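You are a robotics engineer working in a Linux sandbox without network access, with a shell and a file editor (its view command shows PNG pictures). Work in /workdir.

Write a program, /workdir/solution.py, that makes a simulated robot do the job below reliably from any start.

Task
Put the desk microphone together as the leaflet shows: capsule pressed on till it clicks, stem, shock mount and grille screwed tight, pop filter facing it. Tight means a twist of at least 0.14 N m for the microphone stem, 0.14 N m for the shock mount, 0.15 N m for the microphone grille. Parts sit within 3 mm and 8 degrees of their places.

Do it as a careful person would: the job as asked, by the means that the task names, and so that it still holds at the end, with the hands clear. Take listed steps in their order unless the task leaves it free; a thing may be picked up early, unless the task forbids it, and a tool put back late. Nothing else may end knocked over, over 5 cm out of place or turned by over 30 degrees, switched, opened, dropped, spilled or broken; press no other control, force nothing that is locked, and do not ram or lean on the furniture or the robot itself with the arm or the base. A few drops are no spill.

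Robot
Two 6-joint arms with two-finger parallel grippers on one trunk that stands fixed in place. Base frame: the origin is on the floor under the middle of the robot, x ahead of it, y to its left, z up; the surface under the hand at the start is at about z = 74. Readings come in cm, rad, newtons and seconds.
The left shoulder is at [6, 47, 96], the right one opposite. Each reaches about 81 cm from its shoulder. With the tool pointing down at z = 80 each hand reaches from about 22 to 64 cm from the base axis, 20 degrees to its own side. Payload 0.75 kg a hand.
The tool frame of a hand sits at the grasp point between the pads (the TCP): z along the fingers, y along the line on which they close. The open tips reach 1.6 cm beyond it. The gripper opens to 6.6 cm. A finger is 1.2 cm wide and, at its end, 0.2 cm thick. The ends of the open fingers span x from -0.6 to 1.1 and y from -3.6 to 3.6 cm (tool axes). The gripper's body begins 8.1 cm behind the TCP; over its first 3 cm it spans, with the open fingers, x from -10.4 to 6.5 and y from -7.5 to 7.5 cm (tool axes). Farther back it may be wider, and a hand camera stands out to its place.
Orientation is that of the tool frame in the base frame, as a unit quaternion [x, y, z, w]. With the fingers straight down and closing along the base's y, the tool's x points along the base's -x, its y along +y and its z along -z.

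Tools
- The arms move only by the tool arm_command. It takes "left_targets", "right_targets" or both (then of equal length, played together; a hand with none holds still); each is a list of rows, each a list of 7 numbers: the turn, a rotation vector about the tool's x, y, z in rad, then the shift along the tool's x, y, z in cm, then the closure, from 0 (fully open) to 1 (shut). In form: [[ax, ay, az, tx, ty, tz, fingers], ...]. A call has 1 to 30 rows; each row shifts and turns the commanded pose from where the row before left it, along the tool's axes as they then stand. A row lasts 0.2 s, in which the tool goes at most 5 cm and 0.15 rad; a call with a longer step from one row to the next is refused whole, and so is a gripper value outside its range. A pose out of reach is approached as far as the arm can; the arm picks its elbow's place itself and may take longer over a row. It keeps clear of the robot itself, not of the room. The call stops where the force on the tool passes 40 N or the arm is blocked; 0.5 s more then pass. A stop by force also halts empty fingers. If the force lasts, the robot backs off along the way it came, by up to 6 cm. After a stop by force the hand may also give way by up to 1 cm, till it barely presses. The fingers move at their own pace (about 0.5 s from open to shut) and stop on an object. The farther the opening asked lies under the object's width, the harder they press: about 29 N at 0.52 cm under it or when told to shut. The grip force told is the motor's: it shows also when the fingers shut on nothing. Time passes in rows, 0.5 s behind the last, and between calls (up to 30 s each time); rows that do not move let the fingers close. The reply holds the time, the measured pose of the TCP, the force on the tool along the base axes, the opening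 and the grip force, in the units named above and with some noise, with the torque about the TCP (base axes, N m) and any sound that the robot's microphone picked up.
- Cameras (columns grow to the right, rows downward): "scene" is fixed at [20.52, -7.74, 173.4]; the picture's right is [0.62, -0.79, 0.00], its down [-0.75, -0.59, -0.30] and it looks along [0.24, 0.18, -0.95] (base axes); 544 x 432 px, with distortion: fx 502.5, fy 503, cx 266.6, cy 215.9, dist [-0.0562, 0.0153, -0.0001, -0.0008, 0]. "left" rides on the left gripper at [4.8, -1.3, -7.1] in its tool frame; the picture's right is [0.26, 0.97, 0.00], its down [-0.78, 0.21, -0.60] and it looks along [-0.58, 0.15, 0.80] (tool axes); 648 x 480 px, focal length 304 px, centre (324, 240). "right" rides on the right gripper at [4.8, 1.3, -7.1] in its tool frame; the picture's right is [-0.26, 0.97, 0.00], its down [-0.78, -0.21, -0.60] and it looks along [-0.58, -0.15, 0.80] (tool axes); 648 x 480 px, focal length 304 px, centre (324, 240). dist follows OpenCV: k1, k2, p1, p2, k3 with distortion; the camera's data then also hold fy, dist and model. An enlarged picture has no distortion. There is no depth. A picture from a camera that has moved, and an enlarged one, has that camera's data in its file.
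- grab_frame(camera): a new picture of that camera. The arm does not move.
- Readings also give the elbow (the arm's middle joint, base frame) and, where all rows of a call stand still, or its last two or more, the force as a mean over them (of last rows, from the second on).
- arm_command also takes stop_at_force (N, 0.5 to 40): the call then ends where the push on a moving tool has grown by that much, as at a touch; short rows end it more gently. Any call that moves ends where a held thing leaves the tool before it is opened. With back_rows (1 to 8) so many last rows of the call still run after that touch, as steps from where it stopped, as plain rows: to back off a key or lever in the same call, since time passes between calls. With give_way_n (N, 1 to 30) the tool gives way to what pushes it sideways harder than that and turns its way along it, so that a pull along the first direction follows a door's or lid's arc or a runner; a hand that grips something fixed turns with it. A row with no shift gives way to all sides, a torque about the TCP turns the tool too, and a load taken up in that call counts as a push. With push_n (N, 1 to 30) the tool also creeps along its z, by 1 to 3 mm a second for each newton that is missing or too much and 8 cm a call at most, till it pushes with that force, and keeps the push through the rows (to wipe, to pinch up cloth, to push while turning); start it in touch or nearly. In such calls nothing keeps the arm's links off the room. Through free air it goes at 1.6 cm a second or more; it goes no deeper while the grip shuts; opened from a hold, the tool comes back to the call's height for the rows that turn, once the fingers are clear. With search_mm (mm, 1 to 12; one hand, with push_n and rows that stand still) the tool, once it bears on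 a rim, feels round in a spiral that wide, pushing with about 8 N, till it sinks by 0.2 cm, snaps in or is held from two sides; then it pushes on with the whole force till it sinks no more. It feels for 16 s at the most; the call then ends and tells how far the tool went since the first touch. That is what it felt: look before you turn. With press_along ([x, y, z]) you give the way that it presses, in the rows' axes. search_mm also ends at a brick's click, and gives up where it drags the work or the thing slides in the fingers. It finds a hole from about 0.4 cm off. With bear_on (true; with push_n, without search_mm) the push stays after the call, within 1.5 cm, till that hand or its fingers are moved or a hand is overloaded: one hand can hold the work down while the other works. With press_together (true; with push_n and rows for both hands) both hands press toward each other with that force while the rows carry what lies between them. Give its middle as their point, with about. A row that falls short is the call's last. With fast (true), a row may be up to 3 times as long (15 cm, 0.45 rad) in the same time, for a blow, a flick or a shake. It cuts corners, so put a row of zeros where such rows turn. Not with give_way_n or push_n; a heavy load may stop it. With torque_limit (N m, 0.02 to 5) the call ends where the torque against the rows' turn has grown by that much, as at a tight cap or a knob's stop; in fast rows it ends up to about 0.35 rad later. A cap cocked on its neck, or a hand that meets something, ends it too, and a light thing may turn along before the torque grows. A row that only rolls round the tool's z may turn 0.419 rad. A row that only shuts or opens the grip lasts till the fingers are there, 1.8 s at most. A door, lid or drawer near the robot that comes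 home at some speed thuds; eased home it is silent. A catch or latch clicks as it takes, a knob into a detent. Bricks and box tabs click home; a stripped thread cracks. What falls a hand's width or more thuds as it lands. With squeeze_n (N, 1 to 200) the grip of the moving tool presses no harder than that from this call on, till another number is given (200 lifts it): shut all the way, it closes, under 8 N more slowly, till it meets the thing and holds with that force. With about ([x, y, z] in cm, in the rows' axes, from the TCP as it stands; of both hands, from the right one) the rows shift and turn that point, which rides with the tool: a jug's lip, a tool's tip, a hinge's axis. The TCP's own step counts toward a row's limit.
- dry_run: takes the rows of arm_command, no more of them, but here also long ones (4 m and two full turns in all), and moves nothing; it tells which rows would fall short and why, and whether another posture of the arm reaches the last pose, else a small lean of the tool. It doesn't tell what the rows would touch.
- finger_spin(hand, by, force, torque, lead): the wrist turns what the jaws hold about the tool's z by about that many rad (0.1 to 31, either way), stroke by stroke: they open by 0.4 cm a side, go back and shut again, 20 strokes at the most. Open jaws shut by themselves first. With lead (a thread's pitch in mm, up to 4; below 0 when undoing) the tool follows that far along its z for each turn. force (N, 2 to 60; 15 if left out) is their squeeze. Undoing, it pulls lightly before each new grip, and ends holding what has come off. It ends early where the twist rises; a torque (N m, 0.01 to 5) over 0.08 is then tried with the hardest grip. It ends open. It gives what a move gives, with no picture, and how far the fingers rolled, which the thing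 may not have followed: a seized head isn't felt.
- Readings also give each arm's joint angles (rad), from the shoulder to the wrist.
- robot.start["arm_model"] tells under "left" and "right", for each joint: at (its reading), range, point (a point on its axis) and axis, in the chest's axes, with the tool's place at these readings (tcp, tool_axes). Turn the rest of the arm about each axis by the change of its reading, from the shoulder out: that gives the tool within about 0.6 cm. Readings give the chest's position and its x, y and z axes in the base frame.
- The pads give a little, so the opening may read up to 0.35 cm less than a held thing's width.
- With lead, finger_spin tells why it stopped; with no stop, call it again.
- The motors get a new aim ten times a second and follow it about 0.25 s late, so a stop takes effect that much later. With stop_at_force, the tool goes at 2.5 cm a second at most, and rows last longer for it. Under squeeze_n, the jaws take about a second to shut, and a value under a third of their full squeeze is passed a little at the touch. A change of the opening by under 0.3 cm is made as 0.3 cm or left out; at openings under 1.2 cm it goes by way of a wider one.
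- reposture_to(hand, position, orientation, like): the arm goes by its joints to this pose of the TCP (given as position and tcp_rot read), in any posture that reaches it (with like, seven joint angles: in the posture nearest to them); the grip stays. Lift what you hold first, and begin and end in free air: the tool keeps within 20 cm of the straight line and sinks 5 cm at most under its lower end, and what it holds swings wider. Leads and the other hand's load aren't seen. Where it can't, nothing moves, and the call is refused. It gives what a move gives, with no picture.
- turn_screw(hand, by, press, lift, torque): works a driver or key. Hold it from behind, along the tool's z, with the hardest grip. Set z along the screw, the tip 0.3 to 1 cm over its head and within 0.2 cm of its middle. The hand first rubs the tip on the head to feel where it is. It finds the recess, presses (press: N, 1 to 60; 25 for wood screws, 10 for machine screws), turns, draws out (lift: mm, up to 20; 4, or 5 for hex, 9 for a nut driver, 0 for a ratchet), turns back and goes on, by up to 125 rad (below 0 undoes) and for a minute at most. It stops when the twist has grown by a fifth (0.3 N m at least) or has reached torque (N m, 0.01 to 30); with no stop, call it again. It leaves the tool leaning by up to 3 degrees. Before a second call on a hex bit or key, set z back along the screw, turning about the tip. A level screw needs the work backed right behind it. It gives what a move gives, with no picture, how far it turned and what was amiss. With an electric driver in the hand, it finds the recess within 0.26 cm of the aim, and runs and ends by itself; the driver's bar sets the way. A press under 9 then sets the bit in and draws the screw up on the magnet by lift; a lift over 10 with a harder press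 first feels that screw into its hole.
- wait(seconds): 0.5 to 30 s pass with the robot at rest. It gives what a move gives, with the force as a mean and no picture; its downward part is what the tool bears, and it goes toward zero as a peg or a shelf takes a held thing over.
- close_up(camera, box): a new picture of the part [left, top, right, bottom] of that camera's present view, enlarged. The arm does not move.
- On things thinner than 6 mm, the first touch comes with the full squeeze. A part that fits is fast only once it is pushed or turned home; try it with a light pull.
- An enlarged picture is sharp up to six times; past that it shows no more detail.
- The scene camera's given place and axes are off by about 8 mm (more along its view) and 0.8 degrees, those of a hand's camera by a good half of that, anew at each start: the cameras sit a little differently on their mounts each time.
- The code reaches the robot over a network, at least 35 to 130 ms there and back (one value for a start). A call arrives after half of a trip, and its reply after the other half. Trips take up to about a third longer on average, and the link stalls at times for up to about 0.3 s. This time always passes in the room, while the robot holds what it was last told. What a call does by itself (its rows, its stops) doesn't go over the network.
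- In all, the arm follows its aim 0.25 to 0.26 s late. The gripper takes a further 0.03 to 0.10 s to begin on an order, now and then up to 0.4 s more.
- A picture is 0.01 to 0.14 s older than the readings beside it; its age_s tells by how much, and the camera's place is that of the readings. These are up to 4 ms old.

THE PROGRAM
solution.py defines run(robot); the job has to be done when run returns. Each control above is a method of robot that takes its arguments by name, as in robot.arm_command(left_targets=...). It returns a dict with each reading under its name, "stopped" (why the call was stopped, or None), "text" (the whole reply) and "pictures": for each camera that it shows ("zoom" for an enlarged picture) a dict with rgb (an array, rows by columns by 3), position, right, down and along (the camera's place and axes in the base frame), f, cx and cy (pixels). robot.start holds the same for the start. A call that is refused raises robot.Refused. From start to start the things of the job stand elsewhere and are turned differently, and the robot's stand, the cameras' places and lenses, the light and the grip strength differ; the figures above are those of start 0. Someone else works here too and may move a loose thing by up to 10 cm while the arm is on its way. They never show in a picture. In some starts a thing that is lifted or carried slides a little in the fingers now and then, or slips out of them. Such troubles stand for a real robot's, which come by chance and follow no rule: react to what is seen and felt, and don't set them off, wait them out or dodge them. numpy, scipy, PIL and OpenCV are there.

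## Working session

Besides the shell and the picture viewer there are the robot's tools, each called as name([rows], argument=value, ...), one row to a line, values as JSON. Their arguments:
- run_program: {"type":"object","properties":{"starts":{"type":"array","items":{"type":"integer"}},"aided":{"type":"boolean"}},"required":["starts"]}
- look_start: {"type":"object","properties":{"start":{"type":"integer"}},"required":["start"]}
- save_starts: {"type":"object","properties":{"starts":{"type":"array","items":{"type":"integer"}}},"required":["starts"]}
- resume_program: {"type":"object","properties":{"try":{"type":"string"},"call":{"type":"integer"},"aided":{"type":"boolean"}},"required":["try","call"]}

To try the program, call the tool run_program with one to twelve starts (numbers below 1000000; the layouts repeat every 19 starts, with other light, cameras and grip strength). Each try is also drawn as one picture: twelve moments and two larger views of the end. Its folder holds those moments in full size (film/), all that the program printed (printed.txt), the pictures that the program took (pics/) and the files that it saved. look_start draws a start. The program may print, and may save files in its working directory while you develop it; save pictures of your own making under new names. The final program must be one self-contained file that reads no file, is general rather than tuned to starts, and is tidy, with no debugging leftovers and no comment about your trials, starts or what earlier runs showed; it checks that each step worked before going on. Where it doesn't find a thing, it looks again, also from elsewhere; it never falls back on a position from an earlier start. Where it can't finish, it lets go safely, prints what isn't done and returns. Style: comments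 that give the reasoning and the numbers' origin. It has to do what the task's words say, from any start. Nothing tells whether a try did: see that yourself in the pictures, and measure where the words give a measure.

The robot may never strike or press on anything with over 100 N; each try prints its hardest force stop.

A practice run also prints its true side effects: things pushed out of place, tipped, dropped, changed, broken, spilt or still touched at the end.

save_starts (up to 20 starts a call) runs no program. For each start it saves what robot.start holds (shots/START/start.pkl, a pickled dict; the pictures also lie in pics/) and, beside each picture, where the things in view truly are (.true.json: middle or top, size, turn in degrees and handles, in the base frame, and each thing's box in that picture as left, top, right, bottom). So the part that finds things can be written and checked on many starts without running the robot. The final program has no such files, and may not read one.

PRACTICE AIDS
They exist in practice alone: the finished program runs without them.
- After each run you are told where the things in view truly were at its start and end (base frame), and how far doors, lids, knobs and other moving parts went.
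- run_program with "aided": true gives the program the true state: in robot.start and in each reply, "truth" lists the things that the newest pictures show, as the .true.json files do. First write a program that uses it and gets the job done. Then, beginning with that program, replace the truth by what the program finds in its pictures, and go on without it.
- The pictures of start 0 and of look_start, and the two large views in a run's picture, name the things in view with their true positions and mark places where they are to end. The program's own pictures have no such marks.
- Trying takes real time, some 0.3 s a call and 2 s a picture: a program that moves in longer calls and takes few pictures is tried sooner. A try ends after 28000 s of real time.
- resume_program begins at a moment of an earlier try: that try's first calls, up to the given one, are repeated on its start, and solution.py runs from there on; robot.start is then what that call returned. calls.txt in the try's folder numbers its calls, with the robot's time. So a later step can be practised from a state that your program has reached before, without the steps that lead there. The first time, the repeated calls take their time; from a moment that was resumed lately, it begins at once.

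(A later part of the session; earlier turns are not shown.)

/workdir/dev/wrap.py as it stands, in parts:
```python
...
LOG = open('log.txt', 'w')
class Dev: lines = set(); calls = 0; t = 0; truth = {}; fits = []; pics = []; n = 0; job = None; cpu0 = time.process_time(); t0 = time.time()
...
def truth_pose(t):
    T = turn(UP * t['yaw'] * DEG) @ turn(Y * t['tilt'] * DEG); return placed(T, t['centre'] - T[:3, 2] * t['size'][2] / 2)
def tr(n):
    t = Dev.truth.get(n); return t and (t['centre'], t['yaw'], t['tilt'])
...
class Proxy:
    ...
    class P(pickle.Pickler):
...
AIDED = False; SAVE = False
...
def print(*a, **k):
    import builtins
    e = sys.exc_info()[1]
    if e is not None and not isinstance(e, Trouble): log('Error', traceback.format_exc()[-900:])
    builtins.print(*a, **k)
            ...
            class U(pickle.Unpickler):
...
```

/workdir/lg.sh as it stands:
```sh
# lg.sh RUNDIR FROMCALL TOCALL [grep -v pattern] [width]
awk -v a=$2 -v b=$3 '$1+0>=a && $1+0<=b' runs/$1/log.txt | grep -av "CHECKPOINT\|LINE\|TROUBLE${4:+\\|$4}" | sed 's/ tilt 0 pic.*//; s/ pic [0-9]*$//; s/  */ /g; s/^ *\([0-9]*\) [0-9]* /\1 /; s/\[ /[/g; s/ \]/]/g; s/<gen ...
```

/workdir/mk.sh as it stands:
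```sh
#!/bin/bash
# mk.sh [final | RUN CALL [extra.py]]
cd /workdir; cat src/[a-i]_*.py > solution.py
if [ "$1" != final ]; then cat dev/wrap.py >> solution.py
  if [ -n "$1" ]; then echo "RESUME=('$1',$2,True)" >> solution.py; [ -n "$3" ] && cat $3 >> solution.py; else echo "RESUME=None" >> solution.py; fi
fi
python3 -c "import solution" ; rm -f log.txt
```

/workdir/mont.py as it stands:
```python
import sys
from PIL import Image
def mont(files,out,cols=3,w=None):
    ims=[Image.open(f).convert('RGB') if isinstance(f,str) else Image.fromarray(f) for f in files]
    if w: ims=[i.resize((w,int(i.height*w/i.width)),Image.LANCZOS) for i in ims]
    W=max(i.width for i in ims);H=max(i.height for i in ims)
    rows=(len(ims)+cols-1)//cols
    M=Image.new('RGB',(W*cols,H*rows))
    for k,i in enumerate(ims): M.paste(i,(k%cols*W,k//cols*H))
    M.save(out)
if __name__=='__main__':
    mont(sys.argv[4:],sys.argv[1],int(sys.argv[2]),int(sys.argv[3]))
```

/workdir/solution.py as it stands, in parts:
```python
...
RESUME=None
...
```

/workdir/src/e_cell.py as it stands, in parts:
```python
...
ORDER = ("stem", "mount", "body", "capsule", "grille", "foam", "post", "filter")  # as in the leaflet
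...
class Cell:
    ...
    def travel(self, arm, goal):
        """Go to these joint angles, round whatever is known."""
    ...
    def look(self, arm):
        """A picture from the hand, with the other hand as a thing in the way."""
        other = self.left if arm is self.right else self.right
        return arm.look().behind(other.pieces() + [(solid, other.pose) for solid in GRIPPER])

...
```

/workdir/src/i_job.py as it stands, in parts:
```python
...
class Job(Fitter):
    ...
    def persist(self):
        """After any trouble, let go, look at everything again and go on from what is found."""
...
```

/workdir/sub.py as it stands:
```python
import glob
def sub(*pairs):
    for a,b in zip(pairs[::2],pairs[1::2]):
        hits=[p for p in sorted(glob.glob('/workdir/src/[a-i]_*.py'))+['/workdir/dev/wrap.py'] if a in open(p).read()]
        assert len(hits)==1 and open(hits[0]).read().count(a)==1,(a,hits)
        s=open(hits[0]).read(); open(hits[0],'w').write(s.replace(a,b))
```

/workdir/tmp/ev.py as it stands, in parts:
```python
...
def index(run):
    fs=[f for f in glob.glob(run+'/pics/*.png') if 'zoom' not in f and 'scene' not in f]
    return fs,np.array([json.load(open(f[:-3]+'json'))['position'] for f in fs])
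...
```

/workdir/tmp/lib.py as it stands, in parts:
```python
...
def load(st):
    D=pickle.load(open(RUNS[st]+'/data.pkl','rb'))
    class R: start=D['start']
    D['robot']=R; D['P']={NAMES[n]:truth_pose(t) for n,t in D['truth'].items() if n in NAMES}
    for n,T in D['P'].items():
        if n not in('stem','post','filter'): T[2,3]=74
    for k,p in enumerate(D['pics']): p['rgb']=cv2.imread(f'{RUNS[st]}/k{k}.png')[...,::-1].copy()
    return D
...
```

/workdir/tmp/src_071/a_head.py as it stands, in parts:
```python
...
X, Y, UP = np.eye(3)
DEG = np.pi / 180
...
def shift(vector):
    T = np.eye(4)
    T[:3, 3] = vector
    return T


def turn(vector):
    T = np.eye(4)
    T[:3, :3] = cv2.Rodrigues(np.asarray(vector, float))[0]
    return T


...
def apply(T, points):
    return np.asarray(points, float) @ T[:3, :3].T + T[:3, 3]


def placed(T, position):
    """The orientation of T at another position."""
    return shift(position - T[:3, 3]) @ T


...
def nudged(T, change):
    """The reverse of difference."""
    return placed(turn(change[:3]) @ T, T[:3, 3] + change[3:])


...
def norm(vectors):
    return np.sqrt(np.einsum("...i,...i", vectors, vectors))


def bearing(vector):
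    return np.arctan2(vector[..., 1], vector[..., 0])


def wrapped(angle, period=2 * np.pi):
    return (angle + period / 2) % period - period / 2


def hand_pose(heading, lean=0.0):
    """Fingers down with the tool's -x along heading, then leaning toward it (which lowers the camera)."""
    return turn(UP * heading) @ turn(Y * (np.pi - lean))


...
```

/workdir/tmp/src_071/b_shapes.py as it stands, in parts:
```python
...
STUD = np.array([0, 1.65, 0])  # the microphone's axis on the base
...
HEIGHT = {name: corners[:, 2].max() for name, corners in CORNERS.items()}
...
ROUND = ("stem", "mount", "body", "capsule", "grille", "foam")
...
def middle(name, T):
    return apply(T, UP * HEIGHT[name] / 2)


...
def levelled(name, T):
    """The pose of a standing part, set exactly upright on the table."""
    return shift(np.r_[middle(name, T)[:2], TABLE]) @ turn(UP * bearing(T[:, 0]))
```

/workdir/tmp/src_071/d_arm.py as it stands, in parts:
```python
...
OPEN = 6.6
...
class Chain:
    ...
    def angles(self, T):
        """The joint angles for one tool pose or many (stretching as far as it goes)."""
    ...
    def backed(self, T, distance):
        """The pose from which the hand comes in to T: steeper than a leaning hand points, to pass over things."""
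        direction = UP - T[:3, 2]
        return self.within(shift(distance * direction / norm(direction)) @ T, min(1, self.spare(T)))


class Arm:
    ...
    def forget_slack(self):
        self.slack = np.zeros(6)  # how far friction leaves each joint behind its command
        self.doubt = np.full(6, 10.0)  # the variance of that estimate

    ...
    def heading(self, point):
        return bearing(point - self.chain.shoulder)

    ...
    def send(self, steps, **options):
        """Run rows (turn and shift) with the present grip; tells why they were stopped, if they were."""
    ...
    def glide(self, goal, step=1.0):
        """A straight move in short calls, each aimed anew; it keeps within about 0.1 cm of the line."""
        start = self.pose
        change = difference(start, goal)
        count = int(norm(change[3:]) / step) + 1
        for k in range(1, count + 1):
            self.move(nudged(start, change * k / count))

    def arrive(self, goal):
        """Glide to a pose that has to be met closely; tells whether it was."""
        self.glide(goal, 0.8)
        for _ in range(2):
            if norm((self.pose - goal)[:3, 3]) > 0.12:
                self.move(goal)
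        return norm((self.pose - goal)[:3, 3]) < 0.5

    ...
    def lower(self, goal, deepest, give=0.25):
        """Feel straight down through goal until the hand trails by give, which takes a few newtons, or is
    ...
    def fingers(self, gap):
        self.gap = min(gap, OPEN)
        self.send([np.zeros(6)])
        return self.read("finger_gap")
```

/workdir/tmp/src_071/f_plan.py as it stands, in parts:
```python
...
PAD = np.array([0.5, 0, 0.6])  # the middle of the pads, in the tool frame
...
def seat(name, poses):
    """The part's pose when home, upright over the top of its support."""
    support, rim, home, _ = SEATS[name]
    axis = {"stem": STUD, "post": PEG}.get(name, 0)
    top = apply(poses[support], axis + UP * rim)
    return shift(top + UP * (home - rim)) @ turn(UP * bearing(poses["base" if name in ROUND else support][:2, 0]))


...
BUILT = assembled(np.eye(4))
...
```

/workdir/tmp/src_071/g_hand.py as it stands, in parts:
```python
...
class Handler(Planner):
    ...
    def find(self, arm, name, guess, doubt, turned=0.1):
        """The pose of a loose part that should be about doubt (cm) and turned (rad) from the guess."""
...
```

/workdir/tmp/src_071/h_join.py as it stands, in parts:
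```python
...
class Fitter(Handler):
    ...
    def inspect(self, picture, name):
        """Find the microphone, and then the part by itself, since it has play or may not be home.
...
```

```bash
cd /workdir && sh lg.sh 071_start51 1283 1400 "tap\|lowered" 170 | head -50; grep -a -n "Error\|in " runs/071_start51/printed.txt | head -12 | cut -c1-200; ls runs/071_start51/fits | awk -F_ '$1>1283 && $1<1400' | grep jpg | tr '\n' ' '
```

```text
1283 stance foam 0 [0.59 -0.4 -0.03] ([45.5, -33.0, 76.8], 63.0, 0)
1284 poses base[42. -13.]:[0.8 -0.32 0.08] board[62. -18.]:[0.69 -0.45 -0.09] post[61. -13.]:[0.61 -0.5 -0.03] filter[62. -22.]:[0.64 -0.44 -0.1] stem[41. -15.]:[0.8 -0.2
1284 GRIP foam r lean20 c0.8 at[46.1 -33.4 74.] q[0.5 0.5 2. -0.6 0.6 1.5]
1287 find foam q0.96 l26 d [-0.3 -0.1 -0.] [-0.08 -0.05 -0.02] err [0.51 -0.44 0.]
1291 find foam q0.78 l26 d [-0.2 -0.2 0.] [-0.02 0.02 0.05] err [0.48 -0.41 0.05]
1300 STOP stopped in row 1 (right hand): the held thing left the tool; the commanded pose is now the measured one
1300 gap 5.21
1305 meas foam q0.82 l24 d [-0.1 -0.2 -0.] [0.03 -0.06 -0.16] err [0.5 -0.53 -0.16]
1305 measL foam q0.92 l24 d [-0.6 -1.5 1.7] [0.08 -0.05 -0.15] err [0.49 -0.5 -0.16]
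1305 measLS foam q0.91 l24 d [-0.8 -1.6 1.8] [0.08 -0.06 1.65] err [0.49 -0.5 -0.16]
1305 INSERT foam r lean20 c0.6 at[41. -14.6 89.7] q[0.8 0.3 1.7 -0.1 0.9 0.3]
1306 outlook 0.0 0.0
1310 meas foam q0.86 l23 d [0.1 -0.2 -0.] [0.05 0.02 -0.] err [0.7 -0.36 -0.05] tilt 3
1310 measL foam q0.92 l24 d [1.1 -1.2 1.5] [0.07 0.06 0.] err [0.67 -0.36 -0.05] tilt 3
1310 measLS foam q0.90 l24 d [1. -1.5 1.8] [0.08 0.05 1.8] err [0.66 -0.36 -0.05] tilt 3
1310 sight built q0.85 l61 d [0.2 -0.3 0.3] [-0.08 -0.08 0.06] err [0.72 -0.41 0.06]
1310 insp grille q0.83 l12 d [-0.1 -0. -0.] [-0.04 -0.01 -0.02] err [0.63 -0.4 0.03]
1310 inspL grille q0.91 l10 d [0.3 -0. 0.] [-0.01 0.01 0.75] err [0.66 -0.4 0.8]
1310 outlook 0.0 0.0
1312 meas foam q0.81 l24 d [0.1 -0.2 -0.] [0. -0. 0.] err [0.69 -0.39 -0.05] tilt 2
1312 measL foam q0.87 l24 d [0.7 -1.6 -1.6] [0.03 0.02 0.01] err [0.65 -0.4 -0.05] tilt 2
1312 measLS foam q0.85 l24 d [1. -1.2 1.7] [0.02 0.04 1.8] err [0.65 -0.39 -0.05] tilt 2
1312 sight built q0.90 l73 d [0.2 -0.3 -0.2] [0.01 0.01 0.05] err [0.72 -0.41 0.05]
1312 insp grille q0.76 l10 d [-0. -0. 0.] [-0.03 -0.01 -0.01] err [0.64 -0.41 0.03]
1312 inspL grille q0.95 l12 d [-0.7 0.7 0.] [-0.09 -0.04 -1.66] err [0.61 -0.42 -1.62]
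1320 let go right foam [40.89 -14.92 92.3] F [-0.8, -0.9, 0.3]
1326 sight built q0.91 l24 d [0.1 0.3 0.1] [0.01 0.03 -0.01] err [0.74 -0.38 -0.01]
1326 insp foam q0.27 l26 d [0.1 -0.1 0.] [-0.06 -0.03 -0.16] err [1.27 0.23 -0.65] tilt 17
1326 inspL foam q0.92 l22 d [11.9 -12.6 0.] [-0.18 -0.06 0.67] err [0.55 -0.38 0.05] tilt 17
1326 !! trouble: the foam sits askew
1326 let go right None None F [-0.2, -0.1, -1.0]
1334 GRIP foam r lean-3 c0.5 at[41. -14.8 92.2] q[0.8 0.5 1.3 -0. 1.5 -0.1]
1337 find foam q0.99 l18 d [0. -0. -0.] [-0.01 0.01 -0.05] err [0.54 -0.37 -0.] tilt 17
1341 find foam q0.94 l18 d [0. -0. 0.] [0. -0.03 -0.01] err [0.55 -0.4 -0.01] tilt 17
1348 gap 5.4
1349 STOP stopped in row 1 (right hand): the held thing left the tool; the commanded pose is now the measured one
1350 STOP stopped in row 1 (right hand): the held thing left the tool; the commanded pose is now the measured one
1353 meas foam q0.91 l15 d [-0.1 0. -0.] [0.12 0.1 -0.57] err [0.5 -0.47 0.13] tilt 15
1353 measL foam q0.99 l17 d [-4. 3.4 0.1] [-0.09 -0.14 -0.61] err [0.45 -0.52 0.15] tilt 15
1353 measLS foam q0.93 l16 d [-4.7 3. -0.8] [-0.06 -0.19 1.19] err [0.46 -0.53 0.15] tilt 15
1353 INSERT foam r lean-20 c1.5 at[41. -14.6 89.6] q[0.9 0.6 1.1 -0.3 1.6 -0.9]
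1354 outlook -0.0 9.0
1365 meas foam q0.74 l13 d [0. 0. 0.] [-0.01 0.01 -0.3] err [0.51 -0.48 -0.19] tilt 1
1365 measL foam q0.78 l13 d [8. 1.5 -0.4] [-0.11 0.52 -0.1] err [0.48 -0.35 -0.01] tilt 1
1365 measLS foam q0.72 l14 d [2.6 0.7 -0.] [-0.05 0.16 1.44] err [0.51 -0.45 -0.25] tilt 1
1365 sight built q0.35 l25 d [0. 0. 1.] [0.17 0.13 0.04] err [0.91 -0.25 0.04]
1365 insp grille q0.24 l14 d [-0. 0. -0.] [-0.01 -0. -0.] err [-0.75 8.68 -3.37] tilt 4
1365 inspL grille q0.37 l14 d [2.4 8.7 -0.] [0.41 -0.03 0.08] err [0.01 8.56 -3.32] tilt 4
1365 !! trouble: the grille is not on its seat
8:  File "solution.py", line 2063, in unload
9:    self.put(next(way for way in ways if way.cost < np.inf))
16:  File "solution.py", line 2084, in persist
19:  File "solution.py", line 2165, in g
21:  File "solution.py", line 2072, in recover
24:  File "solution.py", line 2066, in unload
27:  File "solution.py", line 2165, in g
29:  File "solution.py", line 891, in lower
32:  File "solution.py", line 863, in move
35:  File "solution.py", line 829, in follow
37:  File "solution.py", line 801, in send
40:  File "solution.py", line 2126, in call
1287_find_foam.jpg 1291_find_foam.jpg 1305_measLS_foam.jpg 1305_measL_foam.jpg 1305_meas_foam.jpg 1310_inspL_grille.jpg 1310_insp_grille.jpg 1310_measLS_foam.jpg 1310_measL_foam.jpg 1310_meas_foam.jpg 1310_sight_built.jpg 1312_inspL_grille.jpg 1312_insp_grille.jpg 1312_measLS_foam.jpg 1312_measL_foam.jpg 1312_meas_foam.jpg 1312_sight_built.jpg 1326_inspL_foam.jpg 1326_insp_foam.jpg 1326_sight_built.jpg 1337_find_foam.jpg 1341_find_foam.jpg 1353_measLS_foam.jpg 1353_measL_foam.jpg 1353_meas_foam.jpg 1365_inspL_grille.jpg 1365_insp_grille.jpg 1365_measLS_foam.jpg 1365_measL_foam.jpg 1365_meas_foam.jpg 1365_sight_built.jpg 
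```

```bash
cd /workdir && F=runs/071_start51/fits; python3 mont.py tmp/o.png 4 300 $F/1312_sight_built.jpg $F/1326_inspL_foam.jpg $F/1341_find_foam.jpg $F/1353_measL_foam.jpg $F/1365_meas_foam.jpg $F/1365_sight_built.jpg; head -60 runs/071_start51/printed.txt | cut -c1-200 | grep -v "^ *[~^]*$" | tail -32; sed -n 1320,1375p runs/071_start51/calls.txt | awk '{printf "%s:%s ",$1,$2}'
```

```text
  File "solution.py", line 2084, in persist
    self.recover()
  File "solution.py", line 2165, in g
    r = f(self, *a, **k)
  File "solution.py", line 2072, in recover
    self.unload(arm)
  File "solution.py", line 2066, in unload
    arm.lower(arm.pose, arm.pose[2, 3] - TABLE)
  File "solution.py", line 2165, in g
    r = f(self, *a, **k)
  File "solution.py", line 891, in lower
    self.move(shift(UP * aim) @ goal, touching=True)
  File "solution.py", line 863, in move
    return self.follow(self.line(goal), **options)
  File "solution.py", line 829, in follow
    stopped = self.send(steps, **options)
  File "solution.py", line 801, in send
    self.readings = self.robot.arm_command(**{f"{self.side}_targets": rows[first:first + 30]}, **options)
  File "solution.py", line 2126, in call
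    if r.get('heard'): log('   HEARD', r['heard'])
  File "solution.py", line 2106, in log
    def log(*a): print(f'{Dev.calls:4d} {Dev.t:5.0f}', *a, file=LOG, flush=True)
  File "solution.py", line 2200, in print
    if e is not None and not isinstance(e, Trouble): log('Error', traceback.format_exc()[-900:])
  File "solution.py", line 2106, in log
    def log(*a): print(f'{Dev.calls:4d} {Dev.t:5.0f}', *a, file=LOG, flush=True)
  File "solution.py", line 2200, in print
    if e is not None and not isinstance(e, Trouble): log('Error', traceback.format_exc()[-900:])
  File "solution.py", line 2106, in log
    def log(*a): print(f'{Dev.calls:4d} {Dev.t:5.0f}', *a, file=LOG, flush=True)
  File "solution.py", line 2200, in print
    if e is not None and not isinstance(e, Trouble): log('Error', traceback.format_exc()[-900:])
1320:2021.3 1321:2022.0 1322:2023.0 1323:2023.8 1324:2024.6 1325:2025.3 1326:2025.4 1327:2029.4 1328:2030.2 1329:2031.0 1330:2031.8 1331:2032.5 1332:2038.1 1333:2038.9 1334:2039.7 1335:2040.6 1336:2046.4 1337:2046.5 1338:2047.8 1339:2048.6 1340:2049.6 1341:2049.7 1342:2050.9 1343:2051.7 1344:2052.6 1345:2053.5 1346:2054.3 1347:2055.1 1348:2055.9 1349:2057.1 1350:2058.1 1351:2058.8 1352:2059.7 1353:2059.8 1354:2063.4 1355:2064.3 1356:2065.1 1357:2065.8 1358:2066.6 1359:2067.4 1360:2068.2 1361:2068.9 1362:2069.9 1363:2070.7 1364:2071.5 1365:2071.5 1366:2078.0 1367:2078.8 1368:2079.6 1369:2080.3 1370:2081.1 1371:2081.9 1372:2082.7 1373:2084.0 
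```

View /workdir/tmp/o.png

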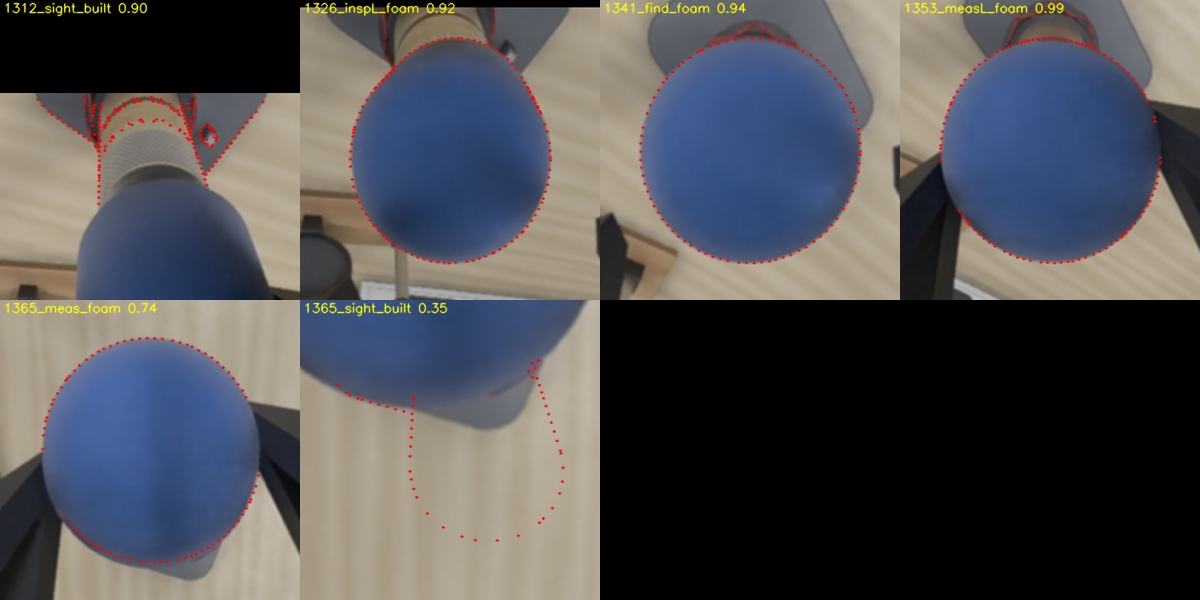

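```bash
cd /workdir && for d in runs/06[0-9]_* runs/07*; do [ -f $d/log.txt ] && awk -v d=$d '/INSERT foam/{l=$5 $6} /let go.*foam/{z=$0; sub(/.*foam/,"",z); sub(/F.*/,"",z); f=1} f&&/ insp foam/{s=$0; sub(/.*insp foam/,"",s); sub(/pic.*/,"",s); gsub(/  +/," ",s); print substr(d,6),l,z,s; f=0}' $d/log.txt; done | cut -c1-150
```

```text
064_start11 rlean0  [ 39.41 -18.29  92.44]   q0.85 d [ 0.6 -0. 0. ] [ 0.14 -0.15 -1.9 ] err [-0.29 -0.07 0.14] tilt 0 
064_start12 rlean0  [ 39.92 -10.37  92.69]   q0.93 d [ 0.1 -0.3 0. ] [ 0.04 -0.05 -1.94] err [-0.01 0.13 0.1 ] tilt 0 
064_start13 rlean0  [ 41.69 -17.57  90.05]   q0.24 d [ 0.1 -0. -0. ] [-0.01 -0.01 -0.24] err [-4.26 18.12 17.34] tilt 0 
064_start13 rlean0  [ 40.47 -15.44  92.51]   q0.92 d [ 0.4 -0.2 -0. ] [ 0.09 -0.1 -1.97] err [ 0.57 -0.38 0.04] tilt 0 
064_start15 rlean10  [42.95 -9.91 92.34]   q0.94 d [ 0.3 -0.5 -0. ] [-0.03 0. -1.98] err [-0.38 -0.32 -0.02] tilt 0 
064_start15 rlean10  [43.36 -9.75 92.22]   q0.45 d [-0. -0.2 -0. ] [-0.12 0.06 2.09] err [-0.04 -0.26 -0.52] tilt 18 
064_start15 rlean0  [43.36 -9.7  93.25]   q0.19 d [-0. -0. 0.] [-0.02 0.01 -0.56] err [ 0.73 -0.04 -3.1 ] tilt 23 
064_start15 rlean0  [43.45 -9.69 95.12]   q0.26 d [-0.1 0. 0. ] [-0.01 0.04 1.31] err [ 1.5 0.44 -0.52] tilt 33 
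064_start15 rlean0  [42.79 -9.98 92.94]   q0.41 d [ 0.1 -0.2 0. ] [-0.07 -0.08 -2.45] err [14.56 7.01 15.44] tilt 90 
064_start16 rlean0  [ 45.44 -14.53  92.47]   q0.94 d [ 0.2 -0.4 0. ] [-0.22 -0.11 -2.04] err [ 0.07 -0.01 0.02] tilt 0 
065_start13 rlean0  [ 40.6  -16.05  92.46]   q0.87 l27 d [-0. -0.1 0. ] [ 0.25 0.07 -1.95] err [ 0.6 -0.48 0.04] tilt 0 
065_start14 llean20  [32.54 -6.92 91.64]   q0.90 l23 d [-0.6 -0.3 -0. ] [-0.03 0.15 -1.94] err [ 0.14 0.01 -0.01] tilt 0 
065_start15 rlean10  [ 43.29 -10.31  92.43]   q0.94 l27 d [ 0.4 -0.6 0. ] [-0.04 -0. -1.96] err [-0.38 -0.38 -0.01] tilt 0 
065_start17 rlean0  [42.26 -9.25 92.05]   q0.94 l27 d [ 0.2 -0. -0. ] [ 0.11 0.13 -1.89] err [0.47 0.03 0.07] tilt 0 
065_start18 rlean0  [41.27 -9.42 92.63]   q0.97 l26 d [ 0.1 -0.6 -0. ] [-0.25 0.01 -1.99] err [ 0.56 0.26 -0.01] tilt 0 
065_start3 rlean0  [ 37.23 -15.58  92.58]   q0.92 l27 d [ 0.4 0.1 -0. ] [ 0.15 0.04 -1.84] err [-0.07 -0.26 0.1 ] tilt 0 
067_start20 rlean0  [ 36.81 -13.93  92.52]   q0.93 l22 d [0.5 0.3 0. ] [ 0.07 -0.11 -1.92] err [ 0.01 -0.18 -0. ] tilt 0 
067_start21 rlean0  [36.73 -8.06 92.34]   q0.93 l22 d [ 0.3 0.2 -0. ] [ 0.13 0.06 -1.84] err [-0.08 -0.18 0.08] tilt 0 
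067_start23 rlean0  [38.35 -7.38 92.18]   q0.94 l22 d [-0. 0.2 -0. ] [ 0.22 0.01 -1.96] err [ 0.13 -0.07 0.05] tilt 0 
067_start24 rlean0  [32.4  -8.24 92.55]   q0.95 l22 d [ 0.3 0.2 -0. ] [ 0.15 0.07 -1.89] err [ 0.42 -0.32 0.12] tilt 0 
067_start28 rlean30  [ 37.27 -10.03  92.47]   q0.85 l21 d [0.2 0.1 0. ] [-0.08 0.08 -1.93] err [ 0.46 -0.27 0. ] tilt 0 
070_start42 rlean0  [38.94 -7.81 92.64]   q0.96 l23 d [ 0.2 -0.2 0. ] [-0.02 -0. -1.97] err [ 0.17 -0.06 0.03] tilt 0 
070_start43 rlean0  [32.51 -8.39 92.46]   q0.90 l22 d [ 0.4 0.2 -0. ] [ 0.01 -0.02 -1.88] err [ 0.42 -0.33 0.16] tilt 0 
070_start44 rlean30  [29.99  0.2  92.51]   q0.90 l20 d [ 0.2 -0. 0. ] [-0.08 0.01 -1.94] err [-0.02 0.81 0. ] tilt 0 
070_start45 rlean0  [39.16 -7.92 92.5 ]   q0.83 l23 d [ 0.6 -0.5 0. ] [-0.08 -0.05 -1.98] err [ 0.64 -0.52 0. ] tilt 2 
070_start46 llean10  [33.51 -2.95 92.46]   q0.93 l24 d [-0.3 -0.4 0.1] [-0.09 -0.06 -1.88] err [0.5 0.01 0.02] tilt 0 
070_start48 rlean10  [36.91 -3.42 92.62]   q0.88 l24 d [-0.6 0.4 -0. ] [-0.05 -0.01 -1.87] err [ 0.05 -0.14 0.07] tilt 4 
071_start51   [ 44.06 -33.96  84.87]   q0.33 l26 d [-0.3 -0. 0. ] [-0.02 0.11 2.88] err [-4.51 18.38 20.44] tilt 0 
071_start51 rlean20  [ 40.89 -14.92  92.3 ]   q0.27 l26 d [ 0.1 -0.1 0. ] [-0.06 -0.03 -0.16] err [ 1.27 0.23 -0.65] tilt 17 
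071_start52 llean20  [33.66 -6.69 92.72]   q0.86 l26 d [ 0.2 -0.4 -0. ] [-0.07 0.06 -1.95] err [ 0.31 -0.1 0.05] tilt 2 
```

```bash
cd /workdir && python3 - <<'E'
from sub import sub
sub('''def log(*a): print(f'{Dev.calls:4d} {Dev.t:5.0f}', *a, file=LOG, flush=True)''','''import builtins
def log(*a): builtins.print(f'{Dev.calls:4d} {Dev.t:5.0f}', *a, file=LOG, flush=True)''',
'''            job = Dev.job = U(open(f'/workdir/runs/{RESUME[0]}/state_{RESUME[1]}.pkl', 'rb')).load(); Dev.calls = RESUME[1]; AIDED = RESUME[2]; job.explored = True
            job.robot = job.left.robot = job.right.robot = proxy
''','''            f = f'/workdir/runs/{RESUME[0]}/state_{RESUME[1]}.pkl'; exact = os.path.exists(f)
            job = Dev.job = U(open(f if exact else min(glob.glob(f'/workdir/runs/{RESUME[0]}/state_*.pkl'), key=lambda f: int(f.split('_')[-1][:-4])), 'rb')).load(); Dev.calls = RESUME[1]; AIDED = RESUME[2]; job.explored = True
            job.robot = job.left.robot = job.right.robot = proxy; job.doubt = 0.01, 0.17
            if not exact:
                for a in job.arms: a.readings = robot.start; a.forget_slack()
''',
'''def resumed(job): job.persist()''','''def resumed(job): job.persist()
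def restore(job, last, off, loose=True):
    "fast up to last, poses from the truth plus the calibration's offset"
    job.robot.grab_frame(camera='scene'); off = np.r_[off, 0]; P = {n: shift(off) @ truth_pose(t) for n, t in Dev.truth.items()}
    old = job.poses['base']; base = levelled('base', P['base']); base = min((base, base @ turn(UP * np.pi)), key=lambda T: norm(apply(T, STUD)[:2] - P['stem'][:2, 3]) if last != 'base' else -T[:3, 0] @ old[:3, 0])
    job.fast = ['base', *ORDER][:['base', *ORDER].index(last) + 1]; job.built = job.fast.copy(); job.carried = set(job.fast[1:])
    job.poses |= {n: P[n] for n in ROUND if n in P and loose}; job.poses |= {n: base @ BUILT[n] for n in job.fast}; job.spot = apply(base, STUD)
    for a in job.arms: a.look()
def show(job, n, tag=''): job.robot.grab_frame(camera='scene'); log('RESULT', tag, n, tr(n), 'body', tr('body'))''')
E
cat > tmp/x.py <<'E'
def resumed(job):
    restore(job, 'grille', [.7, -.4]); job.poses['foam'] = seat('foam', job.poses); job.built.append('foam'); arm = job.right
    try: job.inspect(job.look(arm), 'foam')
    except Askew: pass
    pose = job.poses['foam']; show(job, 'foam', 'before')
    def tool(pose):
        top = seat('foam', job.poses)[:3, 3] * [1, 1, 0] + UP * (pose[2, 3] + HEIGHT['foam'])
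        return placed(hand_pose(arm.heading(top)), top) @ shift([-PAD[0], 0, -1.6])
    job.travel(arm, arm.chain.angles(arm.chain.backed(tool(pose), 4))); arm.fingers(0); arm.glide(shift(1.2 * UP) @ tool(pose))
    goal = tool(seat('foam', job.poses)); log('lowered', arm.lower(goal, 0.8)); show(job, 'foam', 'lowered')
    for f in (3, 6):
        arm.send([np.zeros(6)] * 5, push_n=f); show(job, 'foam', f); log((arm.pose - goal)[:3, 3])
    arm.forget_slack(); arm.glide(shift(3 * UP) @ arm.pose); show(job, 'foam', 'end')
E
./mk.sh 071_start51 1333 tmp/x.py
```

```text
(no output)
```

resume_program(try="071_start51", call=1333, aided=true)

```text
start 51: the program ran to its end; ended at 2058 s after 22 calls; force stops 0; side effects: none; picture: runs/073_start51/film.png
truly, at the start (base frame, cm): microphone base middle [59.6, 8.0, 75.6], turned -156.0 degrees; microphone body middle [45.6, 23.5, 78.6], turned -24.0 degrees; foam windshield middle [44.1, -12.1, 76.8], turned 78.0 degrees; pop filter post middle [60.5, -12.6, 81.0], turned -84.0 degrees; pop filter middle [61.4, -21.1, 80.2], turned -84.0 degrees; microphone stem middle [57.4, 20.8, 75.2], turned -91.0 degrees; shock mount middle [30.5, 4.9, 76.2], turned 18.0 degrees; microphone capsule middle [41.4, 3.4, 74.9], turned 114.0 degrees; microphone grille middle [39.3, 10.9, 76.2], turned -112.0 degrees; peg board middle [61.0, -17.6, 75.2], turned -84.0 degrees; red sign letter middle [42.5, 31.0, 77.6], turned -98.0 degrees
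truly, at the end (base frame, cm): microphone base middle [40.9, -12.8, 75.6], turned 159.0 degrees; foam windshield middle [40.0, -14.6, 94.2], turned 125.0 degrees; pop filter post middle [60.5, -12.6, 81.0], turned -84.0 degrees; pop filter middle [61.4, -21.1, 80.2], turned -84.0 degrees; shock mount middle [40.3, -14.4, 82.1], turned -102.0 degrees; pink sign letter middle [43.0, 40.5, 77.6], turned -75.0 degrees; purple sign letter middle [42.5, 50.0, 77.6], turned -102.0 degrees; orange sign letter middle [43.0, 59.5, 77.6], turned 80.0 degrees; peg board middle [61.0, -17.6, 75.2], turned -84.0 degrees; red sign letter middle [42.5, 31.0, 77.6], turned -98.0 degrees; blue sign letter middle [42.5, 69.0, 77.6], turned -80.0 degrees; sign rail middle [53.0, 50.0, 75.5], turned -90.0 degrees
```

```bash
cd /workdir && sh lg.sh 073_start51 0 9999 | head -30; grep -A12 Traceback runs/073_start51/log.txt | head -20
```

```text
1337 sight built q0.79 l51 d [-0. -0. 0.2] [-0.22 0.24 0.02] err [0.48 -0.16 0.02]
1337 insp foam q0.00 l0 d [0. 0. 0.] [0. 0. 0.] err [0.98 0.51 -0.46] tilt 17
1337 inspL foam q0.00 l0 d [0. 0. 0.] [0. 0. 0.] err [0.98 0.51 -0.46] tilt 17
1338 RESULT before foam ([39.8, -15.0, 94.8], 125.0, 17) body None
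1345 lowered 1.94 of 0.8 F [0.8, 1.1, 7.7]
1345 lowered 1.9441474865155044
1346 RESULT lowered foam ([39.9, -14.9, 94.3], 126.0, 12) body None
1348 RESULT 3 foam ([39.7, -15.1, 94.4], 126.0, 13) body None
1348 [-0.1 -0.05 1.95]
1350 RESULT 6 foam ([39.8, -15.1, 94.3], 126.0, 12) body None
1350 [0.03 0.05 1.86]
1355 RESULT end foam ([40.0, -14.6, 94.2], 125.0, 10) body None
1355 END ['base', 'stem', 'mount', 'body', 'capsule', 'grille'] cpu 2 real 1513 mem 214
```

```bash
cd /workdir && cat > tmp/x.py <<'E'
def resumed(job):
    restore(job, 'grille', [.5, -.2]); job.poses['foam'] = shift([.55,-.38,0]) @ truth_pose(Dev.truth['foam']); job.built.append('foam'); arm = job.right
    pose = job.poses['foam']; show(job, 'foam', 'before'); log(pose)
    pose = job.poses['foam'] = nudged(shift([40.85,-14.8,92.1]), np.r_[11.9*DEG,-12.6*DEG,0,0,0,0]); log(middle('foam',pose), seat('foam', job.poses)[:3,3])
    centre = apply(pose, 3.4 * UP); heading = arm.heading(centre) + wrapped(bearing(pose[:3, 2]) + np.pi / 2 - arm.heading(centre), np.pi)
    T = placed(hand_pose(heading), centre) @ shift(-PAD)
    arm.fingers(OPEN); job.travel(arm, arm.chain.angles(arm.chain.backed(T, 5))); pose = job.find(arm, 'foam', pose, .3); T = placed(hand_pose(heading), apply(pose, 3.4 * UP)) @ shift(-PAD)
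    arm.arrive(T); show(job, 'foam', 'round')
    step = (seat('foam', job.poses)[:3, 3] - apply(pose, 3.4 * UP)) * [1, 1, 0]; log(step)
    arm.glide(shift(step) @ T, .3); show(job, 'foam', 'moved')
    arm.glide(shift(step + .5 * step / norm(step)) @ T, .3); show(job, 'foam', 'moved more')
    arm.glide(shift(step) @ T, .3); arm.glide(shift(4 * UP) @ arm.pose); show(job, 'foam', 'end')
E
./mk.sh 071_start51 1333 tmp/x.py
```

```text
(no output)
```

resume_program(try="071_start51", call=1333, aided=true)

```text
start 51: the program ran to its end; ended at 2061 s after 30 calls; force stops 0; side effects: none; picture: runs/074_start51/film.png
truly, at the start (base frame, cm): microphone base middle [59.6, 8.0, 75.6], turned -156.0 degrees; microphone body middle [45.6, 23.5, 78.6], turned -24.0 degrees; foam windshield middle [44.1, -12.1, 76.8], turned 78.0 degrees; pop filter post middle [60.5, -12.6, 81.0], turned -84.0 degrees; pop filter middle [61.4, -21.1, 80.2], turned -84.0 degrees; microphone stem middle [57.4, 20.8, 75.2], turned -91.0 degrees; shock mount middle [30.5, 4.9, 76.2], turned 18.0 degrees; microphone capsule middle [41.4, 3.4, 74.9], turned 114.0 degrees; microphone grille middle [39.3, 10.9, 76.2], turned -112.0 degrees; peg board middle [61.0, -17.6, 75.2], turned -84.0 degrees; red sign letter middle [42.5, 31.0, 77.6], turned -98.0 degrees
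truly, at the end (base frame, cm): microphone base middle [40.9, -12.8, 75.6], turned 159.0 degrees; microphone body middle [40.3, -14.4, 86.1], turned -174.0 degrees; foam windshield middle [40.3, -14.4, 92.4], turned 123.0 degrees; pop filter post middle [60.5, -12.6, 81.0], turned -84.0 degrees; pop filter middle [61.4, -21.1, 80.2], turned -84.0 degrees; shock mount middle [40.3, -14.4, 82.1], turned -102.0 degrees; pink sign letter middle [43.0, 40.5, 77.6], turned -75.0 degrees; purple sign letter middle [42.5, 50.0, 77.6], turned -102.0 degrees; peg board middle [61.0, -17.6, 75.2], turned -84.0 degrees; orange sign letter middle [43.0, 59.5, 77.6], turned 80.0 degrees; red sign letter middle [42.5, 31.0, 77.6], turned -98.0 degrees; blue sign letter middle [42.5, 69.0, 77.6], turned -80.0 degrees; sign rail middle [53.0, 50.0, 75.5], turned -90.0 degrees
```

```bash
cd /workdir && cat last.sh; d=$(ls runs | tail -1); cut -c1-200 runs/$d/log.txt | head -30
```

```text
d=$(ls -d runs/* | tail -1); echo $d; tail -n ${1:-60} $d/log.txt | cut -c1-${2:-260}
1337     0 RESULT before foam ([39.8, -15.0, 94.8], 125.0, 17) body None
1337     0 [[ -0.55  -0.82  -0.17  40.82]
 [  0.78  -0.57   0.24 -16.05]
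 [ -0.29   0.     0.96  92.12]
 [  0.     0.     0.     1.  ]]
1337     0 [ 40.23 -15.39  94.83] [ 40.81 -14.54  89.6 ]
1340  2046    find foam q0.99 l24 d [-0.3  0.1 -0. ] [0.05 0.03 0.06] err [ 0.5  -0.33  0.04] tilt 17 pic 5
1347  2051 RESULT round foam ([39.7, -15.0, 94.8], 125.0, 17) body ([40.3, -14.4, 86.1], -174.0, 0)
1347  2051 [ 0.64  0.91 -0.  ]
1352  2054 RESULT moved foam ([40.3, -14.4, 92.4], 123.0, 0) body ([40.3, -14.4, 86.1], -174.0, 0)
1355  2055 RESULT moved more foam ([40.3, -14.4, 92.4], 123.0, 0) body ([40.3, -14.4, 86.1], -174.0, 0)
1363  2061 RESULT end foam ([40.3, -14.4, 92.4], 123.0, 0) body ([40.3, -14.4, 86.1], -174.0, 0)
1363  2061 END ['base', 'stem', 'mount', 'body', 'capsule', 'grille'] cpu 1 real 18 mem 215
```

```bash
cd /workdir && grep -a "trouble\|RESULT\|Error\|END\|stance\|STOP\|GRIP" runs/071_start52/log.txt | awk '$1>2280' | cut -c1-150 | head -40; F=runs/071_start52/fits; ls $F | awk -F_ '$1>=2207 && $1<2216' | grep jpg | tr '\n' ' ';  python3 mont.py tmp/o.png 3 400 $F/2207_sight_built.jpg $F/2211_sight_built.jpg $F/2215_sight_built.jpg
```

```text
2325  3547 !! trouble: the filter is not on its seat
2329  3565 !! trouble: the filter is not on its seat
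2333  3585 !! trouble: the filter is not on its seat
2334  3585 GRIP filter r lean50 c5.8 at[40.2 -5.4 75.2] q[ 0.6  0.6  1.7  1.2  0.8 -2. ]
2367  3630 !! trouble: the post is not on its seat
2436  3745 !! trouble: the post is not on its seat
2440  3765 !! trouble: the post is not on its seat
2446  3785    stance post 90 [-0.   -0.   -0.17] ([40.9, -19.2, 74.9], -126.0, 91)
2452  3810    stance filter REFUTED ([43.7, -5.4, 77.4], -75.0, 58)
2458  3850    stance filter REFUTED ([43.7, -5.4, 77.4], -75.0, 58)
2484  3950    stance filter REFUTED ([43.7, -5.4, 77.4], -75.0, 58)
2510  4059    stance filter REFUTED ([43.7, -5.4, 77.4], -75.0, 58)
2511  4059 !! trouble: the filter is nowhere to be seen
2552  4154    stance filter REFUTED ([43.7, -5.4, 77.4], -75.0, 58)
2558  4193    stance filter REFUTED ([43.7, -5.4, 77.4], -75.0, 58)
2584  4296    stance filter 6 [0.03 0.53 0.33] ([43.7, -5.4, 77.4], -75.0, 58)
2585  4296 GRIP post r lean-40 c11.6 at[ 44.4 -14.5  75. ] q[0.5 0.5 2.4 2.4 0.5 0.3]
2623  4364 GRIP post r lean10 c0.2 at[ 41.1 -19.6  74.1] q[ 0.7  0.4  1.8 -0.2  0.8  0.8]
2678  4434 GRIP filter r lean-46 c5.4 at[44.2 -5.1 74.2] q[0.6 0.7 1.5 1.1 0.8 1.2]
2720  4479 !! trouble: the filter has slid in the fingers
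2728  4491 GRIP filter r lean-26 c3.5 at[44.9 -5.9 74.1] q[0.7 0.7 1.3 0.5 1.  1.7]
2769  4533 !! trouble: the filter has slid in the fingers
2778  4546 GRIP filter r lean26 c1.7 at[44.9 -7.  74.1] q[ 0.7  0.8  1.2  0.5  1.1 -1.4]
2817  4587 !! trouble: the filter has slid in the fingers
2826  4600 GRIP filter r lean26 c1.1 at[44.7 -8.6 74.1] q[ 0.6  0.7  1.3  0.5  1.  -1.5]
2842  4619 !! trouble: the fingers have missed the filter
2882  4690    stance filter REFUTED ([45.0, -10.3, 77.4], -71.0, 58)
2894  4751 !! trouble: the filter is not on its seat
2898  4769 !! trouble: the filter is not on its seat
2902  4789 !! trouble: the filter is not on its seat
2903  4789 GRIP filter r lean50 c5.3 at[40.1 -5.4 75.2] q[ 0.6  0.6  1.7  1.2  0.8 -2. ]
2944  4844 GRIP filter l lean30 c1.1 at[44.6 13.  74.1] q[-0.6  0.6  1.6 -0.6  0.8  1.5]
2961  4874 !! trouble: the fingers have missed the filter
3003  4955    stance filter REFUTED ([45.0, -10.3, 77.4], -71.0, 58)
3013  5008 !! trouble: the post is not on its seat
3017  5028 !! trouble: the post is not on its seat
3025  5060    stance post 0 [ 0.22 -0.04 -0.19] ([43.1, 10.3, 79.8], -140.0, 0)
3033  5093    stance filter REFUTED ([45.0, -10.3, 77.4], -71.0, 58)
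3039  5134    stance filter REFUTED ([45.0, -10.3, 77.4], -71.0, 58)
3065  5236    stance filter REFUTED ([45.0, -10.3, 77.4], -71.0, 58)
2207_inspL_filter.jpg 2207_insp_filter.jpg 2207_sight_built.jpg 2211_inspL_filter.jpg 2211_insp_filter.jpg 2211_sight_built.jpg 2215_inspL_filter.jpg 2215_insp_filter.jpg 2215_sight_built.jpg 
```

View /workdir/tmp/o.png

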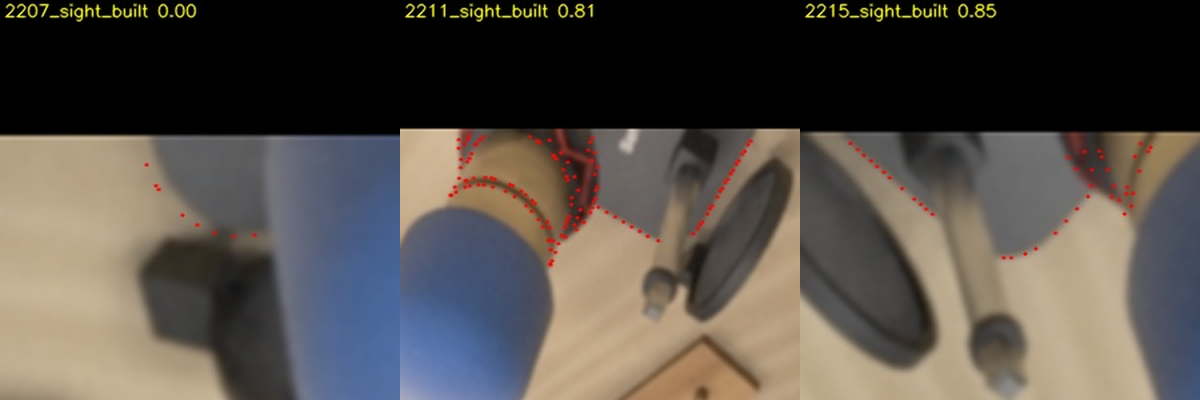

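```bash
cd /workdir && grep -a "site\|GRIP\|PUT\|INSERT\|DROP" runs/071_start53/log.txt | head -16 | cut -c1-150; for d in runs/070* runs/071_start5[0-3] runs/067*; do grep -a " site" $d/log.txt | head -1 | awk '{printf "%s %s %s | ",$4,$5,$6}'; done; echo;  sh lg.sh 071_start53 1156 1190 | cut -c1-140; sh lg.sh 071_start52 505 530 | cut -c1-140
```

```text
  86   185 site [ 43. -10.  74.]
  86   185 GRIP grille r lean-0 c0.0 at[40.2 -9.6 74.1] q[ 0.8  0.8  1.3 -0.   1.  -0. ]
 106   236 PUT r lean0 c0.0 at[29. -5. 74.] q[ 1.1  0.7  1.5 -0.   0.9  0. ]
 123   256 GRIP stem l lean50 c10.8 at[38.5 -1.  75.6] q[-1.1  0.7  1.8  2.2  0.4 -2.5]
 145   291 PUT l lean-50 c6.7 at[29.  7. 74.] q[-0.8  1.1  0.9 -0.6  1.7 -0.7]
 160   317 GRIP base r lean30 c1.1 at[53.7 -2.7 74. ] q[ 0.9  1.   0.9 -0.4  0.8  0.9]
 187   358 GRIP stem r lean10 c0.2 at[28.9  7.  74.1] q[ 1.2  0.9  1.   0.   1.  -0.1]
 206   378 INSERT stem r lean10 c0.3 at[ 43.5 -10.1  76.2] q[ 0.8  0.7  1.4  0.1  0.9 -0.4]
 430   647 GRIP mount l lean40 c1.8 at[43.5 15.2 74. ] q[-0.9  0.9  1.2  0.6  1.4 -2.3]
 458   690 RESULT DROP mount from [42.3  10.09 84.51] to ([32.2, 7.2, 76.2], 140.0, 180)
 510   798 GRIP mount l lean-40 c3.4 at[32.1  6.9 78.4] q[-0.8  1.   1.1 -0.6  1.5 -0.8]
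 534   854 PUT l lean50 c3.1 at[33.1 11.9 76.9] q[-0.6  0.7  1.8 -1.2  1.   2.4]
 551   876 GRIP mount l lean-30 c1.6 at[32.5 12.  77. ] q[-1.2  0.9  1.3  0.4  1.4  0.7]
 613  1023 GRIP mount r lean30 c0.9 at[34.1 13.2 74. ] q[ 1.1  1.   0.9 -0.   0.7  0.1]
 635  1068 INSERT mount r lean30 c0.8 at[ 43.5 -10.1  79.9] q[ 0.7  0.5  1.7  0.6  0.5 -1. ]
 781  1280 GRIP body l lean40 c1.5 at[57.  12.8 74. ] q[-0.7  0.8  1.3  0.8  0.6 -1.3]
[39. -8. 74.] | [33. -8. 74.] | [31. -0. 74.] | [39. -8. 74.] | [35. -2. 74.] | [37. -4. 74.] | [ 41. -10. | [ 41. -16. | [35. -6. 74.] | [ 43. -10. | [ 37. -14. | [37. -8. 74.] | [39. -8. 74.] | [33. -8. 74.] | [31. -4. 74.] | [ 39. -10. | 
1156 sight built q0.82 l113 d [0.2 -0.4 0.4] [-0.19 0.09 -0.04] err [-0.23 -0.25 -0.04]
1156 insp grille q0.32 l20 d [-0. 0. 0.] [0.05 0.01 0.05] err [24.07 -8.18 15.68] tilt 90
1156 inspL grille q0.64 l16 d [2.3 -20.4 0.] [-0.64 -0.51 -1.96] err [22.61 -8.79 13.53] tilt 90
1156 !! trouble: the grille sits askew
1156 colour grille 0.42
1157 poses base[45. -9.]:[-0.23 -0.25 -0.04] foam[44. -23.]:[-0.54 -0.19 0.02] board[59. -24.]:[-0.39 -0.38 -0.04] post[59. -19.]:[-0.36 -0.
1157 GRIP grille r lean0 c1.7 at[42.9 -9.9 87.6] q[0.8 0.6 1.2 0. 1.3 0.8]
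1160 find grille q0.49 l11 d [-0. 0. -0.] [0.36 0.96 0.08] err [22.97 -7.84 13.61] tilt 90
1164 find grille q0.47 l11 d [0. 0. -0.] [0.08 -0.03 0.04] err [23.05 -7.87 13.65] tilt 90
1173 gap 3.71
1178 meas grille q0.61 l11 d [-0. -0.3 -0.] [0.93 -0.01 0.06] err [24.08 -7.95 16.1] tilt 90
1178 measL grille q0.70 l11 d [-0.1 4. 0.4] [0.19 0.02 -0.14] err [23.5 -7.92 15.94] tilt 90
1178 measLS grille q0.68 l11 d [1.2 1.3 -0.5] [0.76 0.11 0.09] err [23.97 -7.86 14.34] tilt 90
1178 INSERT grille r lean-20 c1.8 at[43.5 -10.1 89.4] q[0.6 0.6 1.1 0.4 1.4 1.5]
1179 outlook -5.0 5.0
1186 meas grille q0.63 l10 d [0.1 0.1 -0.] [0.07 -0.01 0.04] err [20.23 -11.45 18.21] tilt 90
1186 measL grille q0.68 l12 d [3.7 2.4 0.1] [-0.02 0.1 -0.05] err [20.23 -11.48 18.12] tilt 90
1186 measLS grille q0.62 l12 d [0.5 1.2 -0.2] [-0.13 0.03 0.25] err [20.07 -11.42 16.62] tilt 90
1186 sight built q0.59 l86 d [-0.1 -0.2 -0.2] [-0.08 -0.15 0.09] err [-0.31 -0.4 0.09]
1186 insp body q0.34 l23 d [0.4 -1.1 -0.] [-0.18 -0.09 -0.01] err [3.54 2.72 -6.08] tilt 18
1186 inspL body q0.54 l17 d [1.7 -8.5 0.] [-0.03 -0.03 -0.13] err [3.09 2.68 -6.25] tilt 18
1186 !! trouble: the body is not on its seat
510 tap [-0.12 0.12] at [-0.05 0.19 -0.13] F [-4.8, -3.6, 6.5]
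516 tap [0.08 -0.16] at [0.13 -0.16 -0.47] F [0.1, 0.6, 0.1]
520 lowered -0.14 of 1.0 F [-3.9, -6.7, 10.6]
520 let go right stem [34.18 -6.44 76.64] F [-3.9, -6.7, 10.6]
526 sight built q0.90 l29 d [-0.3 -0.4 -0.] [0.01 -0.04 0.05] err [0.09 0.23 0.05]
526 insp stem q0.70 l27 d [0.6 0.4 -0.] [0.06 -0.08 0.08] err [0.14 0.11 -0.05]
526 inspL stem q0.88 l26 d [-1.3 -1.1 -0.] [0.25 -0.32 0.22] err [0.25 -0.05 0.09]
526 !! trouble: the stem sits askew
526 let go right None None F [-0.1, -0.3, -1.8]
```

```bash
cd /workdir && cat tmp/show.py; ls tmp/*.py | tr '\n' ' '; du -sh runs; df -h . | tail -1
```

```text
import sys; sys.path.insert(0,'/workdir/tmp')
from lib import *
out=[]
for k,p in enumerate(sys.argv[1:]):
    d=loadfit(glob.glob('/workdir/runs/'+p.replace(':','/fits/')+'*.pkl')[0]); pic=d['pic']; im=(255*(d['rgb']/255)**.7).astype('u1').copy()
    n=d['name']
    if n in SHAPES:
        for u in pic.project(apply(d['fit'],SKIN[n])): cv2.circle(im,tuple(u.astype(int).tolist()),1,(255,0,0),-1)
    m=pic.mask(pic.blockers); cs,_=cv2.findContours(m,cv2.RETR_LIST,cv2.CHAIN_APPROX_NONE); cv2.drawContours(im,cs,-1,(0,255,0),1)
    cv2.putText(im,p,(3,14),0,.5,(255,255,0),1,cv2.LINE_AA)
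    cv2.imwrite(f'/workdir/tmp/s{k}.png',im[...,::-1]); out.append(f'/workdir/tmp/s{k}.png')
os.system(f'python3 /workdir/mont.py /workdir/tmp/o.png {min(3,len(out))} 480 '+' '.join(out))
tmp/b1.py tmp/cal.py tmp/cal2.py tmp/cal3.py tmp/col.py tmp/collect.py tmp/det.py tmp/dl.py tmp/drop.py tmp/e1.py tmp/ed1.py tmp/ed2.py tmp/ed3.py tmp/ev.py tmp/fing.py tmp/fing2.py tmp/g1.py tmp/g2.py tmp/g3.py tmp/geo.py tmp/glob1.py tmp/glob2.py tmp/glob3.py tmp/gt.py tmp/inject.py tmp/lib.py tmp/m1.py tmp/m2.py tmp/m3.py tmp/m4.py tmp/map.py tmp/mb.py tmp/mc.py tmp/mr.py tmp/ov.py tmp/plan.py tmp/prof.py tmp/ps.py tmp/ps2.py tmp/q1.py tmp/q2.py tmp/q3.py tmp/q4.py tmp/q5.py tmp/rect.py tmp/s2.py tmp/s3.py tmp/s4.py tmp/sfm.py tmp/show.py tmp/st.py tmp/t.py tmp/t1.py tmp/t2.py tmp/t3.py tmp/t4.py tmp/taps.py tmp/tint.py tmp/v1.py tmp/v2.py tmp/x.py 15G	runs
/dev/vda        252G   17G   66G  20% /
```

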